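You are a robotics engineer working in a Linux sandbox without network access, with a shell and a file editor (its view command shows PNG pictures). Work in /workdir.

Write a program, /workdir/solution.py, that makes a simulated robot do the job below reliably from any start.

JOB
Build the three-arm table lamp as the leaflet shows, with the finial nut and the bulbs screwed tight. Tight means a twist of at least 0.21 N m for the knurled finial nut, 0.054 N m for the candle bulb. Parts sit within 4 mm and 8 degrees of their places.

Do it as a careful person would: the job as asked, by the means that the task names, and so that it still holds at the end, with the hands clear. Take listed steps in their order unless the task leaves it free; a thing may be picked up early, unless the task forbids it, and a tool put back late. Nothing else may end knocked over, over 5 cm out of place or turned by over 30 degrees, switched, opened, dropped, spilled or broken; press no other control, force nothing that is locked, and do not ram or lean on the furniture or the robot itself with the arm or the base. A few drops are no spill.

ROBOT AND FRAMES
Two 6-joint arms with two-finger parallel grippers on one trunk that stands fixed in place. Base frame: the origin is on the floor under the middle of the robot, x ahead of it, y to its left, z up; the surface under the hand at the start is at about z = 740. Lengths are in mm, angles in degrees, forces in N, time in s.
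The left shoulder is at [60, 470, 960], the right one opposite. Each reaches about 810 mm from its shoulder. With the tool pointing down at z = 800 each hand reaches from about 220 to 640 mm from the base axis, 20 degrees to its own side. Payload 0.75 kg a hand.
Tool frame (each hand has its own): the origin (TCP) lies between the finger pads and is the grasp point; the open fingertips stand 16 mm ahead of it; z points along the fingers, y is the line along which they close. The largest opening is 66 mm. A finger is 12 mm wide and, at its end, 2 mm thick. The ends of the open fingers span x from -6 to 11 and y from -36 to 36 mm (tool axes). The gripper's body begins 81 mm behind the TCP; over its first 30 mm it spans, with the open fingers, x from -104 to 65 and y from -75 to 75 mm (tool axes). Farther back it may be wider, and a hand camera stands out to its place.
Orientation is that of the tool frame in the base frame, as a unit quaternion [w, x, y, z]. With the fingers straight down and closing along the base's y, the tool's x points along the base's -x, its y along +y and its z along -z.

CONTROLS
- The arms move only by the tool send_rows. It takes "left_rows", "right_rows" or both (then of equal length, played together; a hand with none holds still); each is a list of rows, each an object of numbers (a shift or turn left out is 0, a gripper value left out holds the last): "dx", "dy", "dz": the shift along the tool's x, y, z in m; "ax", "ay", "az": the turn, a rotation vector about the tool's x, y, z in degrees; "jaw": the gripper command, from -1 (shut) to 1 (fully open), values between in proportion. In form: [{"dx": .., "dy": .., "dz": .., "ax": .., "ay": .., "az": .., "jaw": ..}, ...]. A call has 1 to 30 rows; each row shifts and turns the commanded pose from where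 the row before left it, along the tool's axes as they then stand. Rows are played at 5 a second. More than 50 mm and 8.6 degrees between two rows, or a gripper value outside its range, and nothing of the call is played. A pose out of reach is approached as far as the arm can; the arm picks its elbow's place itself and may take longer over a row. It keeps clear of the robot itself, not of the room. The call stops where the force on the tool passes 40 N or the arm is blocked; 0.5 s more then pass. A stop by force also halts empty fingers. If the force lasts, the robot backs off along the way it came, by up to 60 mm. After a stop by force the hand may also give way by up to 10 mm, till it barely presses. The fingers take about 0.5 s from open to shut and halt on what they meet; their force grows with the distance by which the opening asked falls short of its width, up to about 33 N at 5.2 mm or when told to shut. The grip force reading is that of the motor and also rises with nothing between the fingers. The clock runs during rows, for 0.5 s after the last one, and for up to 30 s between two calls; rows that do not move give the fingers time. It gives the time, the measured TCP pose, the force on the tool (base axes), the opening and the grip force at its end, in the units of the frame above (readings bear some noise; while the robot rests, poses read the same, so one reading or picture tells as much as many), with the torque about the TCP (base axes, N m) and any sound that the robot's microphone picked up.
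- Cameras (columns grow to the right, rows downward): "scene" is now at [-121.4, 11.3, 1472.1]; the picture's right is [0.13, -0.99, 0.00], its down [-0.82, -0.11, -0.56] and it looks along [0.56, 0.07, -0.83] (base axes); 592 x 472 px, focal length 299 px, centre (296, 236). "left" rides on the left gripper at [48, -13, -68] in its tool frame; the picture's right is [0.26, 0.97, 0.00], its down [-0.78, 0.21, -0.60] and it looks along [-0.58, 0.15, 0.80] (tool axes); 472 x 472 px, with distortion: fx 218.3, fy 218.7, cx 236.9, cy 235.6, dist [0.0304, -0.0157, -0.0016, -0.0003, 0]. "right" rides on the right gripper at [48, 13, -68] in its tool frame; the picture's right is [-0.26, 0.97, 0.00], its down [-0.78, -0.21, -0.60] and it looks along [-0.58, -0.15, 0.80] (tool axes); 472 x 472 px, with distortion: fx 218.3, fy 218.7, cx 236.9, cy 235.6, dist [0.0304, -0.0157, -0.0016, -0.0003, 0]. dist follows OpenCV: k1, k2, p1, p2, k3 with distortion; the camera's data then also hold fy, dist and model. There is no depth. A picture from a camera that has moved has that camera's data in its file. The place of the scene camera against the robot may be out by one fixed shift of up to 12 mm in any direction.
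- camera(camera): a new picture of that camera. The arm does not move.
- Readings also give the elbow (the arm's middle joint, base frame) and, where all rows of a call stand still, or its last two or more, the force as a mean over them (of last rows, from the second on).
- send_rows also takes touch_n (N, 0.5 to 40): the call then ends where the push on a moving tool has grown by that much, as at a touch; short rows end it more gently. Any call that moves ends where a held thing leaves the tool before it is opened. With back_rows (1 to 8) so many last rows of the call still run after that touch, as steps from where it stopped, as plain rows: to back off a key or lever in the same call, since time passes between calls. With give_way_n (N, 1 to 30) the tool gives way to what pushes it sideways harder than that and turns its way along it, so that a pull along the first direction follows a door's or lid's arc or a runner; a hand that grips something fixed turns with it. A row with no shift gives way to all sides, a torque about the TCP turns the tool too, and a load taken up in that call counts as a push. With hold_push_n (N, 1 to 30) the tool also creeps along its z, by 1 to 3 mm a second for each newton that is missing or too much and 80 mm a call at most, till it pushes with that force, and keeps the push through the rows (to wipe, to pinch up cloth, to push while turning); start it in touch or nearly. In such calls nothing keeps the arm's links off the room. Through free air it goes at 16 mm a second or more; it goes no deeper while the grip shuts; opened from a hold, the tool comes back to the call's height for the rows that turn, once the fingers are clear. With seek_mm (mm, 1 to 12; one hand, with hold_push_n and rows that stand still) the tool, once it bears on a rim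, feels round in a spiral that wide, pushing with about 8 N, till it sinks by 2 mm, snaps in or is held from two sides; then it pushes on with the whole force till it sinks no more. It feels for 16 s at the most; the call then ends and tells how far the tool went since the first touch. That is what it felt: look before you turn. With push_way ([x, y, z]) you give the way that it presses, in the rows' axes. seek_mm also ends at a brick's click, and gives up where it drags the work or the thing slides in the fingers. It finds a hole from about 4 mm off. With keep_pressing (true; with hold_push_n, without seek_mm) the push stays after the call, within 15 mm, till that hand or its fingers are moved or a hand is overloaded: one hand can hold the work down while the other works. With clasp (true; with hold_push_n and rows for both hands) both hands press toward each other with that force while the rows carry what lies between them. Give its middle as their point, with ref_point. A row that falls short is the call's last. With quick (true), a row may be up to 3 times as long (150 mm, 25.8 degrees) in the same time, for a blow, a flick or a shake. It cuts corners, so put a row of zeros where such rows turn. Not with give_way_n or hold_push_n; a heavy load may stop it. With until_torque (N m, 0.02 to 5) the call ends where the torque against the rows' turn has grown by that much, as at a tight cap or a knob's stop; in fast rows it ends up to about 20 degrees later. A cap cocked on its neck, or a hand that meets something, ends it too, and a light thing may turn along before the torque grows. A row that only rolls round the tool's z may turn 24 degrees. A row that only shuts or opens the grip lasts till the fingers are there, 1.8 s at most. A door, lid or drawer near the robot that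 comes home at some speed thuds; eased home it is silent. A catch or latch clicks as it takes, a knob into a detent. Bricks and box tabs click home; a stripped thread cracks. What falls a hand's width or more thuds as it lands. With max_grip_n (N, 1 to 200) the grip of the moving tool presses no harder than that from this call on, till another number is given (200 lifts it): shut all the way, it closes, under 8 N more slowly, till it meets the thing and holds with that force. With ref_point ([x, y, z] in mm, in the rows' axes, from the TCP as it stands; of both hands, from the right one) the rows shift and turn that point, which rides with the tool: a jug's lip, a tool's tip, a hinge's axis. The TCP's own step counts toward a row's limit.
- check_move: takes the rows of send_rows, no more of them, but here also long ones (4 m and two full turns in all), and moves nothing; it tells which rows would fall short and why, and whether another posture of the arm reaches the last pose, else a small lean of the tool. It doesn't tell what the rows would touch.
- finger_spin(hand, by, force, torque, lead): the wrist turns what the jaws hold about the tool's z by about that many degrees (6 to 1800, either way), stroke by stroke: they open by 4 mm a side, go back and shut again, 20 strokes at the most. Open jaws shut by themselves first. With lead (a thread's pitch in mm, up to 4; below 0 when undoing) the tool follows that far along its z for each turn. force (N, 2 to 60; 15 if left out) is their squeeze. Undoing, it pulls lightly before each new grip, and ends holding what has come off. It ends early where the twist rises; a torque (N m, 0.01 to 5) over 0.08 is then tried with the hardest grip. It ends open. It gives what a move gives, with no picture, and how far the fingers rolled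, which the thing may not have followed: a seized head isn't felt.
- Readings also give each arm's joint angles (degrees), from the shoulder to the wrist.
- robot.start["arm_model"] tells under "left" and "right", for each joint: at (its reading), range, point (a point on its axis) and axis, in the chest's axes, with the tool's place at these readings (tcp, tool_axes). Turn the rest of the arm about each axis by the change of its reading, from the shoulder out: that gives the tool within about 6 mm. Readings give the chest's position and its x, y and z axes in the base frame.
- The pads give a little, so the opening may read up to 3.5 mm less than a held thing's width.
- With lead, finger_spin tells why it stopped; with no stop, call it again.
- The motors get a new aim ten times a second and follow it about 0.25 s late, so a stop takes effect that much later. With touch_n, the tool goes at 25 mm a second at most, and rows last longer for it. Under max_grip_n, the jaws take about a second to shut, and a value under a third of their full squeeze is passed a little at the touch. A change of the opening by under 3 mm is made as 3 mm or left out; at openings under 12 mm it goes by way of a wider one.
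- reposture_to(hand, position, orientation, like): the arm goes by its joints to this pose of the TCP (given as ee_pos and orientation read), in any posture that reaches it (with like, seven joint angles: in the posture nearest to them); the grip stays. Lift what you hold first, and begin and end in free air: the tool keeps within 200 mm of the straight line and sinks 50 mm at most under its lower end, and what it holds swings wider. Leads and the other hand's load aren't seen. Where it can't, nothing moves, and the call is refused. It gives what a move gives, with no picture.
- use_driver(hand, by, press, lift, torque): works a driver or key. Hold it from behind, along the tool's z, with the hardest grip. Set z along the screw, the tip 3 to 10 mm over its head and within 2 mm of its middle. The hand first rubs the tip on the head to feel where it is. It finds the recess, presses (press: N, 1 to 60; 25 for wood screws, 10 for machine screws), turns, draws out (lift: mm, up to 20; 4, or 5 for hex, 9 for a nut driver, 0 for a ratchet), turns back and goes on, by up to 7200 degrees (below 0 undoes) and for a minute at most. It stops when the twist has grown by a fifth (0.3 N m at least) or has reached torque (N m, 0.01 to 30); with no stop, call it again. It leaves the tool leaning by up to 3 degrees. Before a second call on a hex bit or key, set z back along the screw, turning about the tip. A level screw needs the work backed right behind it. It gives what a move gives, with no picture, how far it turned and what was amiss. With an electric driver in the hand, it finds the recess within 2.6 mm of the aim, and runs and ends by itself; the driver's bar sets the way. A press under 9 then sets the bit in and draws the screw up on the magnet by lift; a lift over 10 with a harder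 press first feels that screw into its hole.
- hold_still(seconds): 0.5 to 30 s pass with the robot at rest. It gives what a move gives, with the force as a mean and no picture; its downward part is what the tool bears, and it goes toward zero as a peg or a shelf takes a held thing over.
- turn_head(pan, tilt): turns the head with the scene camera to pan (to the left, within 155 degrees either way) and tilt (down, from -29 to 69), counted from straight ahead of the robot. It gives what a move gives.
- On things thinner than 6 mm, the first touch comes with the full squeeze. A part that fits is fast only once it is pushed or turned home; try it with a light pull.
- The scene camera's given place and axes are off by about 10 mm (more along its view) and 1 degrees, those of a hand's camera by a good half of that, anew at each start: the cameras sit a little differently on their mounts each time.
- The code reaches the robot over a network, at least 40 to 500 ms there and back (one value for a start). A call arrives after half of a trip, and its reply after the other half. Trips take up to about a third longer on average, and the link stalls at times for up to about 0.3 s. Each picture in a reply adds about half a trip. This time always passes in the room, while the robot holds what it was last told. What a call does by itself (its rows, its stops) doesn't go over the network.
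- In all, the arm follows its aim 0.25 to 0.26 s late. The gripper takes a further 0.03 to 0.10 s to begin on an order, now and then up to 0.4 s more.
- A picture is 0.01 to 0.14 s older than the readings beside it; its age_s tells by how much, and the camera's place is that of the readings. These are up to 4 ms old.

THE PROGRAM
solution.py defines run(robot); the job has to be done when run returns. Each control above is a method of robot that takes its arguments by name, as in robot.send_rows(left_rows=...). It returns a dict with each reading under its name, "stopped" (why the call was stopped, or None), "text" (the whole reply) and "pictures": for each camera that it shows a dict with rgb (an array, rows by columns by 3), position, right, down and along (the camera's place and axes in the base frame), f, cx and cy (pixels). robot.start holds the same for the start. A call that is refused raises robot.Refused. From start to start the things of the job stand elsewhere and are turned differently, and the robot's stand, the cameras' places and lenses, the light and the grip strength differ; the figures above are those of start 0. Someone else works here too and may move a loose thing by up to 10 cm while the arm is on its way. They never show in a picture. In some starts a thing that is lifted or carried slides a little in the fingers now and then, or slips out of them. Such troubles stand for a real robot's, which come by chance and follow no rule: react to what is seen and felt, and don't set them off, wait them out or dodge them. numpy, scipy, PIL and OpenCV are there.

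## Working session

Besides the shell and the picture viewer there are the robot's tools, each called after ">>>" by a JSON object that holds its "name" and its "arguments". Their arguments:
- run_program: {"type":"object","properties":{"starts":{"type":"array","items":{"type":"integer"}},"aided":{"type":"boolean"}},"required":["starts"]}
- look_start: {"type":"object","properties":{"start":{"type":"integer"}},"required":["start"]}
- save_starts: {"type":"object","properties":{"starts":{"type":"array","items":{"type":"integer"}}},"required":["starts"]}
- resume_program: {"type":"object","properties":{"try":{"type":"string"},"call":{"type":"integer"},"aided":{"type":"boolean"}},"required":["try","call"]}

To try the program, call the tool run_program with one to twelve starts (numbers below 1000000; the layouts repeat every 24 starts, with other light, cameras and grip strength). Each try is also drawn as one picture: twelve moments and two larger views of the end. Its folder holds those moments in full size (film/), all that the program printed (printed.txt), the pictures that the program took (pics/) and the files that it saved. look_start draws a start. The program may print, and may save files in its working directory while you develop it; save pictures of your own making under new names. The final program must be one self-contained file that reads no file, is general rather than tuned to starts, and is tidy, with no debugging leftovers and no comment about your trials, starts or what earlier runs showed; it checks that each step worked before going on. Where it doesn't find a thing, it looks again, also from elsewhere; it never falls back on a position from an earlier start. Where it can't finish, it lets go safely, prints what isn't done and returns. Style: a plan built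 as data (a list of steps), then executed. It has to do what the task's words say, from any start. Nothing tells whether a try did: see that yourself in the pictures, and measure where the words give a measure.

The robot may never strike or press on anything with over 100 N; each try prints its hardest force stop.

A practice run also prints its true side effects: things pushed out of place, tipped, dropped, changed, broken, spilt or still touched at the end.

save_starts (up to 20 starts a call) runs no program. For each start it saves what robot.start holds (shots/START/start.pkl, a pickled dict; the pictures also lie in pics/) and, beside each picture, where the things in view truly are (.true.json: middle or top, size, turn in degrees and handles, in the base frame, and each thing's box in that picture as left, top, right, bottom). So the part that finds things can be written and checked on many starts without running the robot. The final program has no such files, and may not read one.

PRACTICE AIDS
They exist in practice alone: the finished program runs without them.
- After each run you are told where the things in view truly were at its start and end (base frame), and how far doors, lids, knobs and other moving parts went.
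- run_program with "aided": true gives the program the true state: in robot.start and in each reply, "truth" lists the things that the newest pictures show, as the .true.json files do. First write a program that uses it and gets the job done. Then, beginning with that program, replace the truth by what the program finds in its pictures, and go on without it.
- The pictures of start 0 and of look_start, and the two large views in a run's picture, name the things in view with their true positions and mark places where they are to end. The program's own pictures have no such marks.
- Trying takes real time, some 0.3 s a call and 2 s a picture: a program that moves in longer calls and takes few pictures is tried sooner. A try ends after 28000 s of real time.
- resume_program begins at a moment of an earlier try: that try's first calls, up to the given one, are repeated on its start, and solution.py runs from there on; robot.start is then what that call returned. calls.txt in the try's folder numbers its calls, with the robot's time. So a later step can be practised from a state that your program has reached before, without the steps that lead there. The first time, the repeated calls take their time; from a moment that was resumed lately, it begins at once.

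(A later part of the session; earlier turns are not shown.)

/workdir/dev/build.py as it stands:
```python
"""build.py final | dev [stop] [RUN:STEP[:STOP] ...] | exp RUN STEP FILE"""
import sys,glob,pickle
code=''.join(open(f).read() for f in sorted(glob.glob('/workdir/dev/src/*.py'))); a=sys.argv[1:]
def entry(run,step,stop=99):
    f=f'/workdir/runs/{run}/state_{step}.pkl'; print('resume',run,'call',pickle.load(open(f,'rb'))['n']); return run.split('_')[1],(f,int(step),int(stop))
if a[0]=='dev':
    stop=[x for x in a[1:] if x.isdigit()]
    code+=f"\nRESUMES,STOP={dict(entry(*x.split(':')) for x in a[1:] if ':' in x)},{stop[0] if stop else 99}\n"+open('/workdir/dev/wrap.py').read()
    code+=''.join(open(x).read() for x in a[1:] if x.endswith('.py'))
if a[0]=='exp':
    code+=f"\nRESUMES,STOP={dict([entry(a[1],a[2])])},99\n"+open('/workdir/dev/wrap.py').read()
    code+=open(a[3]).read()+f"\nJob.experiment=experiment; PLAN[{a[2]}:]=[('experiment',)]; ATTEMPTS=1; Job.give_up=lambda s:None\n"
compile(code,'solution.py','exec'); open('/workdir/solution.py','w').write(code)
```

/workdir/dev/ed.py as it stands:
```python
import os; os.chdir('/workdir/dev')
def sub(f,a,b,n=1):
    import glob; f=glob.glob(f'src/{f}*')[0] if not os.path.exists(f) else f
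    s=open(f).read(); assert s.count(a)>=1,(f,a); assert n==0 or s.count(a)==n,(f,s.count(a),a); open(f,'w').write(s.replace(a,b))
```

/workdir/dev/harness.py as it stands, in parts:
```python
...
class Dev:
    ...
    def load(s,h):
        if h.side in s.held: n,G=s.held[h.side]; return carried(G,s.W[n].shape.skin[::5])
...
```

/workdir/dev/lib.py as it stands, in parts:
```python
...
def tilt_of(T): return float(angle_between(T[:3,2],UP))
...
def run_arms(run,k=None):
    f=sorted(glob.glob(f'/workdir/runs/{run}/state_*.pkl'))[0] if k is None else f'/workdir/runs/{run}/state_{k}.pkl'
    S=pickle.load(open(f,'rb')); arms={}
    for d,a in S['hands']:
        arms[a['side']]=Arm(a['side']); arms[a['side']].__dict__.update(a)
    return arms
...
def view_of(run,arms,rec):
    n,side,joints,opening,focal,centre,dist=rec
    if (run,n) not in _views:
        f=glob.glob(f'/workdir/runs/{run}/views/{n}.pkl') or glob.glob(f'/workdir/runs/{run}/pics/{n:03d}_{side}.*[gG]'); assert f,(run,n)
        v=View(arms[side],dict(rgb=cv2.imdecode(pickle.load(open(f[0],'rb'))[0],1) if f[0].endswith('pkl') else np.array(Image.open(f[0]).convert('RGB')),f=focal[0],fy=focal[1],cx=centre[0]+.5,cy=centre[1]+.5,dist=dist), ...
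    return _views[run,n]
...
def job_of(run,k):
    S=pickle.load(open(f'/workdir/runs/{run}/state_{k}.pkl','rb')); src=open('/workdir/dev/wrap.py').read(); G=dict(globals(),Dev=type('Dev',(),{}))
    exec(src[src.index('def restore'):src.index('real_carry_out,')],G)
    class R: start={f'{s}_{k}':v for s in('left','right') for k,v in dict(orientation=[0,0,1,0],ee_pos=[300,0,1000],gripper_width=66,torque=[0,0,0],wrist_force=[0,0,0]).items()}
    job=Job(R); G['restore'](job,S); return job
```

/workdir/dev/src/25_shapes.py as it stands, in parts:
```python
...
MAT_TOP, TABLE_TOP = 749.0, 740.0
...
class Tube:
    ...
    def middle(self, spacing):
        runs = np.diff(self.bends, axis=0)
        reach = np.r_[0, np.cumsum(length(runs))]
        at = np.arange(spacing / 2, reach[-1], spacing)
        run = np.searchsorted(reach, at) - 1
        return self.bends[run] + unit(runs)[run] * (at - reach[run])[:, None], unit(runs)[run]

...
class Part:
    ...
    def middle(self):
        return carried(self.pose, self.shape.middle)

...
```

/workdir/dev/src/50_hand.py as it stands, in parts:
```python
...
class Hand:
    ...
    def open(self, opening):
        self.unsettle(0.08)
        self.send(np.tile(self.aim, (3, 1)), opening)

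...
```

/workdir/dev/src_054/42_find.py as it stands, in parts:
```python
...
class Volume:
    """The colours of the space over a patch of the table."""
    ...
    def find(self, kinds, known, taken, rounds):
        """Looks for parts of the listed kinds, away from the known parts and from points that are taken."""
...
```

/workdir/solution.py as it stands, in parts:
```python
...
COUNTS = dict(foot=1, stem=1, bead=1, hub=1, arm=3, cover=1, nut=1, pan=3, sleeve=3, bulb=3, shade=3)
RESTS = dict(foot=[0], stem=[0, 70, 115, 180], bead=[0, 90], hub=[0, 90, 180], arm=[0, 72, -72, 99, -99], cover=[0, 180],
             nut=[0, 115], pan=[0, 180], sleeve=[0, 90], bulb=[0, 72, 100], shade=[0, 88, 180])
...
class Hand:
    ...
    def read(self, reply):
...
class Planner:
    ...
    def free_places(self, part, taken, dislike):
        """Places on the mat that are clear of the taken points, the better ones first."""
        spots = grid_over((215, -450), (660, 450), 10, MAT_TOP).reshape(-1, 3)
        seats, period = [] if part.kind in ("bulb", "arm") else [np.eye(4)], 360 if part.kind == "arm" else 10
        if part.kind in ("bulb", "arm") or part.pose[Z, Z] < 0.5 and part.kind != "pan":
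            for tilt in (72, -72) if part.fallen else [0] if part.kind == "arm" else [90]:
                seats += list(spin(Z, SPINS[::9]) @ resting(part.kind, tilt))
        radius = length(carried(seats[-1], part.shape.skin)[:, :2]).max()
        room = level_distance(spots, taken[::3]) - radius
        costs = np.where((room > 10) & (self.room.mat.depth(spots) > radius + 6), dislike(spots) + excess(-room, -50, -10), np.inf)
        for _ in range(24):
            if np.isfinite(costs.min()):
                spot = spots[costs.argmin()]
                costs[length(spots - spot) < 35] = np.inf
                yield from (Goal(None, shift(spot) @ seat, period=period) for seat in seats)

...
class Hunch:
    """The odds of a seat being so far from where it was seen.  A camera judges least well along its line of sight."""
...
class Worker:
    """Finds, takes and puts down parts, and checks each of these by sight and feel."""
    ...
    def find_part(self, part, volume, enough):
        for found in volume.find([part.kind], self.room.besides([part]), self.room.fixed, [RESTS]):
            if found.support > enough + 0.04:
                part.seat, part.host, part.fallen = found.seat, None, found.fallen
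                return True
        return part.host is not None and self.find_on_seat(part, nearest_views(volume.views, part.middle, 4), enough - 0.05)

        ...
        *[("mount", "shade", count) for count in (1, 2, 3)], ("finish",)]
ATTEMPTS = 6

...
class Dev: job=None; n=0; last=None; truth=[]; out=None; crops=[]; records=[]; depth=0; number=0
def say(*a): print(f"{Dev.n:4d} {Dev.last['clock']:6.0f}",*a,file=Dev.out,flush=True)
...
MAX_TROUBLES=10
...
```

```bash
cd /workdir/dev; grep -E "STEP|TROUBLE|SEARCH|FOUND|plan|FORC|locate arm|find_on" ../runs/055_start22/log.txt | cut -c1-200 | head -120
```

```text
 235    502 STEP 6 mount arm 1 cpu 1
 235    502  plan arm loose [ 529.2 -265.0  801.2] -> [347.5 -33.1 877.5] right lean 0 camera down cost 6 [27.0 27.0]
 238    512    locate arm [-0.1 -0.1  0.2  0.0  0.1  0.4] sup 0.38/0.38 n136 true [ 527.0 -268.0  800.0] tilt 2 relerr [0.1 0.9 1.6] 0.1s
 240    515    locate arm [ 0.1 -0.3 -0.2  0.0  0.3 -0.2] sup 0.38/0.39 n276 true [ 527.0 -268.0  800.0] tilt 2 relerr [0.2 0.7 1.2] 0.1s
 242    518    locate arm [ 0.0  0.2  0.0  0.0  0.4 -0.1] sup 0.40/0.41 n408 true [ 527.0 -268.0  800.0] tilt 2 relerr [0.3 0.8 1.4] 0.1s
 247    526  plan arm held [ 528.6 -265.3  848.1] -> [347.5 -33.1 877.5] right lean 1 camera down cost 11 [ 0.0 27.0]
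 247    526 FORCING a drop
 250    535 TROUBLE dropped
 251    537  SEARCH foot [346.0 -51.1 828.5]
 261    558  FOUND foot [345.9 -50.5 828.8] [-0.0  0.0  1.0] true [344.0 -53.0 829.0] tilt 0 err [ 1.9  2.5 -0.2]
 261    558  SEARCH arm [ 485.8 -130.4  833.1]
 322    717 TROUBLE the arm isn't to be found
 322    717  SEARCH arm [ 485.8 -130.4  833.1]
 383    893  FOUND arm [ 516.2 -202.9  764.6] [ 0.8 -0.5  0.4] true [ 511.0 -203.0  773.0] tilt 65 relerr [ 3.3 -2.4 -8.2]
 383    893  plan arm loose [ 434.0 -263.2  800.9] -> [347.3 -32.5 877.8] right lean 0 camera up cost 7 [27.0 27.0]
 385    924    locate arm [ 0.6  0.6  0.5 -0.0 -0.0 -0.5] sup 0.34/0.34 n219 true [ 432.0 -266.0  800.0] tilt 2 relerr [0.8 0.8 1.7] 0.7s
 387    928    locate arm [ 0.1  0.2  0.5 -0.0 -0.1  0.1] sup 0.34/0.34 n462 true [ 432.0 -266.0  800.0] tilt 2 relerr [0.9 1.1 1.8] 0.5s
 389    931    locate arm [-0.3  0.1  0.4 -0.0 -0.1  0.0] sup 0.34/0.34 n712 true [ 432.0 -266.0  800.0] tilt 2 relerr [0.7 1.2 1.7] 0.5s
 394    940  plan arm held [ 434.5 -261.9  845.3] -> [347.3 -32.5 877.8] right lean 0 camera down cost 4 [ 0.0 27.0]
 413    977    find_on_seat arm [ 0.5 -0.0  0.5  0.3  1.3 -0.1] sup 0.47/0.47 n192 true [348.0  12.0 880.0] tilt 5 relerr [-0.0  1.1  0.8] 0.0s
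 413    977 STEP 7 mount arm 2 cpu 98
 413    977  plan arm loose [ 339.3 -261.2  800.6] -> [329.8 -58.0 877.5] right lean 2 camera down cost 8 [27.0 27.0]
 416    988    locate arm [ 0.4  0.5  0.2  0.0 -0.0 -0.2] sup 0.35/0.35 n212 true [ 337.0 -264.0  800.0] tilt 2 relerr [0.8 1.3 2.3] 0.5s
 418    992    locate arm [ 0.0  0.1  0.0  0.1 -0.1 -0.0] sup 0.37/0.38 n451 true [ 337.0 -264.0  800.0] tilt 2 relerr [0.8 1.4 2.1] 0.1s
 420    994    locate arm [-0.1 -0.2  0.2  0.0 -0.0  0.0] sup 0.37/0.38 n707 true [ 337.0 -264.0  800.0] tilt 2 relerr [0.8 1.3 2.2] 0.1s
 425   1002  plan arm held [ 339.0 -261.5  845.1] -> [329.8 -58.0 877.5] right lean 2 camera down cost 4 [ 0.0 27.0]
 425   1002 FORCING a drop
 428   1012 TROUBLE dropped
 429   1014  SEARCH foot [345.9 -51.0 828.1]
 439   1033  FOUND foot [346.2 -50.4 828.2] [-0.0  0.0  1.0] true [344.0 -53.0 829.0] tilt 0 err [ 2.2  2.6 -0.8]
 439   1033  SEARCH arm [494.6 -81.8 833.4]
 499   1189  FOUND arm [558.1 -14.3 760.5] [ 1.0  0.1 -0.0] true [556.0 -17.0 761.0] tilt 90 relerr [-0.2  0.1  0.3]
 499   1189  plan arm loose [ 516.2 -202.9  764.6] -> [330.2 -57.4 877.5] right lean 95 camera up cost 33 [28.0 36.0]
 502   1230    locate arm [-0.5  0.6 -0.1 -4.3  1.4 -1.4] sup 0.40/0.40 n212 true [ 511.0 -203.0  772.0] tilt 65 relerr [ 2.4 -1.9 -4.5] 0.0s
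 504   1233    locate arm [-0.4  0.2  0.5 -2.5  2.2 -0.8] sup 0.38/0.36 n410 true [ 511.0 -203.0  772.0] tilt 65 relerr [ 2.1 -1.6 -2.1] 0.1s
 504   1233 TROUBLE the right hand can't reach there
 505   1236  plan arm loose [ 515.3 -202.0  769.0] -> [330.2 -57.4 877.5] right lean 81 camera up cost 39 [28.0 36.0]
 507   1252    locate arm [-0.4  0.3 -0.3 -0.5  1.4 -0.3] sup 0.30/0.30 n233 true [ 511.0 -203.0  772.0] tilt 65 relerr [ 1.7 -1.4 -1.8] 0.5s
 509   1255    locate arm [-0.5  0.9  0.7 -3.1  2.0 -1.0] sup 0.31/0.29 n439 true [ 511.0 -203.0  772.0] tilt 65 relerr [ 1.2 -0.5  0.0] 0.5s
 509   1255 TROUBLE the right hand can't reach there
 510   1259  plan arm loose [ 514.5 -200.9  771.2] -> [ 479.4 -176.1  758.9] right lean 29 camera down cost 28 [28.0 36.0]
 513   1281    locate arm [-0.7  1.0 -0.2 -2.0 -2.2 -1.2] sup 0.34/0.34 n280 true [ 511.0 -203.0  772.0] tilt 65 relerr [0.5 0.6 1.4] 0.4s
 515   1284    locate arm [-0.0  0.0 -0.2 -0.1  1.0 -0.8] sup 0.36/0.39 n522 true [ 511.0 -203.0  772.0] tilt 65 relerr [0.5 0.6 1.1] 0.4s
 517   1287    locate arm [ 0.2  0.2 -0.6  0.4  0.4  0.0] sup 0.36/0.37 n735 true [ 511.0 -203.0  772.0] tilt 65 relerr [0.6 0.8 1.2] 0.1s
 522   1295  plan arm held [ 513.7 -200.1  815.9] -> [ 438.9 -124.4  758.9] right lean 30 camera down cost 5 [ 0.0 36.0]
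 531   1311    locate arm [ 0.1 -1.0 -0.4  4.0 -2.6  0.2] sup 0.18/0.18 n287 true [ 483.0 -134.0  761.0] tilt 90 relerr [0.3 1.7 3.8] 0.3s
 531   1311 TROUBLE the arm isn't where it was
 531   1311  SEARCH arm [ 485.5 -128.7  764.4]
 591   1462  FOUND arm [ 485.1 -132.2  760.6] [-0.0 -1.0 -0.0] true [ 483.0 -134.0  761.0] tilt 90 relerr [-0.2 -0.8  0.4]
 591   1462  plan arm loose [ 485.1 -132.2  760.6] -> [330.2 -57.4 877.5] right lean 80 camera up cost 4 [36.0 36.0]
 594   1501    locate arm [ 0.3  0.1 -0.7 -0.1  1.0  0.3] sup 0.44/0.44 n283 true [ 483.0 -134.0  761.0] tilt 90 relerr [ 0.1 -0.7 -0.1] 0.1s
 596   1504    locate arm [ 0.0  0.1 -1.5  0.0 -0.0  0.1] sup 0.44/0.43 n512 true [ 483.0 -134.0  761.0] tilt 90 relerr [ 0.1 -0.6 -0.4] 0.1s
 598   1506    locate arm [-0.0  0.3 -1.8  0.1  0.1  0.2] sup 0.45/0.47 n713 true [ 483.0 -134.0  761.0] tilt 90 relerr [ 0.1 -0.3 -0.6] 0.1s
 603   1514  plan arm held [ 485.5 -130.6  804.7] -> [330.2 -57.4 877.5] right lean 81 camera up cost 3 [ 0.0 36.0]
 622   1552    find_on_seat arm [-0.5 -1.0 -1.2 -0.1  2.5 -1.2] sup 0.47/0.47 n210 true [285.0 -82.0 881.0] tilt 4 relerr [-0.0  3.0 -1.2] 0.0s
 622   1552 STEP 8 mount arm 3 cpu 255
 635   1584  plan arm loose [558.1 -14.3 760.5] -> [489.4 -63.9 758.9] right lean 50 camera down cost 33 [36.0 36.0]
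 637   1591    locate arm [ 0.4  0.2 -1.5  1.0 -0.0  0.4] sup 0.39/0.39 n283 true [556.0 -17.0 761.0] tilt 90 relerr [-0.2  0.4 -2.6] 0.1s
 639   1594    locate arm [ 0.1 -0.0 -1.8  0.4 -0.4  0.5] sup 0.38/0.36 n509 true [556.0 -17.0 761.0] tilt 90 relerr [-0.1  0.4 -2.7] 0.1s
 641   1597    locate arm [-0.1 -0.2 -2.0 -0.2  0.0 -0.1] sup 0.36/0.31 n716 true [556.0 -17.0 761.0] tilt 90 relerr [-0.2  0.3 -2.6] 0.5s
 646   1606  plan arm held [559.0 -16.5 804.0] -> [499.4 -23.9 758.9] right lean 51 camera down cost 13 [ 0.0 36.0]
 655   1622    locate arm [ 2.9  0.5 -3.8 -1.5  9.3 -1.7] sup 0.24/0.24 n247 true [503.0 -71.0 761.0] tilt 90 relerr [-0.5 -0.4 -1.3] 0.5s
 655   1622  plan arm loose [505.1 -69.0 760.5] -> [362.5 -52.4 879.7] right lean 81 camera up cost 5 [36.0 36.0]
 658   1631    locate arm [ 1.2 -0.4 -1.2  0.1  8.5  1.1] sup 0.46/0.46 n273 true [503.0 -71.0 761.0] tilt 90 relerr [ 0.7 -0.8 -1.2] 0.1s
 660   1634    locate arm [-0.5  0.7 -1.3  0.0  0.3 -0.1] sup 0.48/0.49 n481 true [503.0 -71.0 761.0] tilt 90 relerr [ 0.1 -0.1 -2.2] 0.1s
 662   1637    locate arm [-0.2 -0.0 -1.2 -0.1  0.0  0.0] sup 0.49/0.49 n661 true [503.0 -71.0 761.0] tilt 90 relerr [-0.1 -0.1 -2.1] 0.1s
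 667   1645  plan arm held [505.2 -67.9 807.5] -> [362.5 -52.4 879.7] right lean 81 camera up cost 3 [ 0.0 36.0]
 685   1682    find_on_seat arm [-0.4  1.1 -1.0  0.7  2.0  1.1] sup 0.53/0.53 n210 true [409.0 -55.0 882.0] tilt 2 relerr [-2.0  1.6  0.2] 0.1s
 685   1682 STEP 9 face_arms cpu 268
 698   1712 STEP 10 (stop)
```

```bash
cd /workdir/dev; export OPENBLAS_NUM_THREADS=1; cat > t23.py <<'E'
from lib import *
run='055_start22'; arms=run_arms(run)
def views(a,b):
    V=[]
    for n in range(a,b):
        f=f'/workdir/runs/{run}/views/{n}.pkl'
        if os.path.exists(f): V.append(view_of(run,arms,pickle.load(open(f,'rb'))[1]))
    return V
job=job_of(run,8)
for (a,b,near,truth) in [(532,543,(485,-128),(483,-134)),(440,451,(494,-81),(556,-17)),(262,273,(485,-130),(511,-203))]:
    V=views(a,b)[:5]; print([v.number for v in V])
    near=np.array([*near,MAT_TOP]); vol=Volume(V,job.room.mat,near-150,near+150)
    known=[p for p in job.room.parts if not (p.kind=='arm' and p.host is None)]
    for rests in ([0,72,-72,99,-99],[0,90,-90,68,-68],[90,-90]):
        t=time.time(); F=vol.find(['arm']*3,known,job.room.fixed,[dict(arm=rests)])
        print(rests,[(f.middle.round(),round(f.support,2),round(tilt_of(f.pose))) for f in F],truth,round(time.time()-t,1))
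E
python3 t23.py
```

```text
[533, 535, 537, 539, 541]
[0, 72, -72, 99, -99] [(array([ 485., -132.,  760.]), np.float64(0.4), 91), (array([558., -14., 761.]), np.float64(0.35), 91)] (483, -134) 21.6
[0, 90, -90, 68, -68] [(array([ 485., -132.,  760.]), np.float64(0.4), 90), (array([558., -14., 761.]), np.float64(0.35), 91)] (483, -134) 21.3
[90, -90] [(array([ 485., -132.,  760.]), np.float64(0.4), 90), (array([558., -14., 761.]), np.float64(0.35), 91)] (483, -134) 9.9
[441, 443, 445, 447, 449]
[0, 72, -72, 99, -99] [(array([558., -14., 761.]), np.float64(0.39), 92)] (556, -17) 19.2
[0, 90, -90, 68, -68] [(array([558., -14., 760.]), np.float64(0.39), 92)] (556, -17) 17.1
[90, -90] [(array([558., -14., 760.]), np.float64(0.39), 92)] (556, -17) 7.2
[264, 266, 268, 270, 272]
[0, 72, -72, 99, -99] [] (511, -203) 20.8
[0, 90, -90, 68, -68] [] (511, -203) 20.0
[90, -90] [] (511, -203) 8.1
```

```bash
cd /workdir/dev; cp -r src src_055; cat > e7.py <<'E'
exec(open('ed.py').read())
sub('25','arm=[0, 72, -72, 99, -99]','arm=[0, 90, -90, 68, -68]')
sub('60','(72, -72) if part.fallen','(90, -90) if part.fallen')
sub('70','if found.support > enough + 0.04:','if found.support > enough + 0.04 * (part.kind != "arm"):')
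sub('70','ATTEMPTS = 6','ATTEMPTS = 8')
E
python3 e7.py; cat > exp/mishap2.py <<'E'

START=os.getcwd().split('_')[-1]; _put_on=Worker.put_on; Dev.mishaps=0
def put_on(self,hand,goal,opening):
    part=hand.load
    if part.kind=='shade' and Dev.mishaps==0 and START in('start33','start38') and Dev.number-1==26:
        Dev.mishaps+=1; say('FORCING an offset'); old=Hunch.likeliest; Hunch.likeliest=lambda s:np.array([3.2,2.2,0])
        try: return _put_on(self,hand,replace(goal,slack=20),opening)
        except Trouble: self.foot.lost=True; raise
        finally: Hunch.likeliest=old
    return _put_on(self,hand,goal,opening)
Worker.put_on=put_on; MAX_TROUBLES=14
E
python3 build.py dev exp/mishap2.py; tail -5 ../solution.py; cat st.py; df -h /workdir | tail -1; du -sh ../runs
```

```text
        try: return _put_on(self,hand,replace(goal,slack=20),opening)
        except Trouble: self.foot.lost=True; raise
        finally: Hunch.likeliest=old
    return _put_on(self,hand,goal,opening)
Worker.put_on=put_on; MAX_TROUBLES=14
import sys,re,glob,collections
import numpy as np
runs=[r for a in sys.argv[1:] for r in sorted(glob.glob(f'/workdir/runs/{a}*'))]
num=lambda s:np.array(list(map(float,re.findall(r'-?\d+\.?\d*',s))))
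pk=collections.defaultdict(list); home=collections.defaultdict(list); pulls=[]; conf=collections.defaultdict(list); big=[]
for r in runs:
    L=open(r+'/log.txt').read().split('\n'); n=0; tag=r.split('/')[-1].replace('_start','_')
    for i,l in enumerate(L):
        w=l.split()
        if len(w)<4: continue
        if w[2]=='PECK': n+=1; kind=w[3]; last=i
        if w[2]=='confirm' or (w[2]=='TROUBLE' and n):
            pk[kind].append(n); n=0
            if w[2]=='confirm':
                conf[kind].append(float(re.search(r'sup ([0-9.]+)',l)[1]))
                g=[x for x in L[last:i] if ' glide ' in x]
                if kind!='nut' and len(g)>=3: home[kind].append(num(re.search(r'miss \[(.*?)\]',g[-3])[1])[2]-3.5)
        if w[2]=='twirl' and w[4]=='-220':
            z=float(w[8]); g=L[i+1]; F0=num(re.search(r'F \[(.*?)\]',l)[1])
            if ' glide ' in g: pulls.append((tag,w[0],round(num(re.search(r'\[(.*?)\]',g)[1])[2]-z,1),F0[2],num(re.search(r'F \[(.*?)\]',g)[1]),'twist',w[10],'caught' if ' glide ' in L[i+2] and abs(num(re.search(r'miss \[(.*?)\]',L[i+2])[1])[2])<9 and 'twirl' not in L[i+3] else 'NOT'))
        if w[2]=='swing':
            m=num(re.search(r'miss \[(.*?)\]',l)[1])
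            if np.linalg.norm(m)>14 and int(w[0])>50: big.append(f'{tag}:{w[0]} {np.linalg.norm(m):.0f}')
for k in pk: print(k,'pecks',sorted(collections.Counter(pk[k]).items()),'home',np.round(np.percentile(home[k],[0,10,50,90,97,100]),1) if home[k] else '','conf',np.round(np.percentile(conf[k],[0,10,50]),2))
for p in pulls: print(*p)
print(big)
/dev/vda        252G  5.8G   76G   8% /
4.1G	../runs
```

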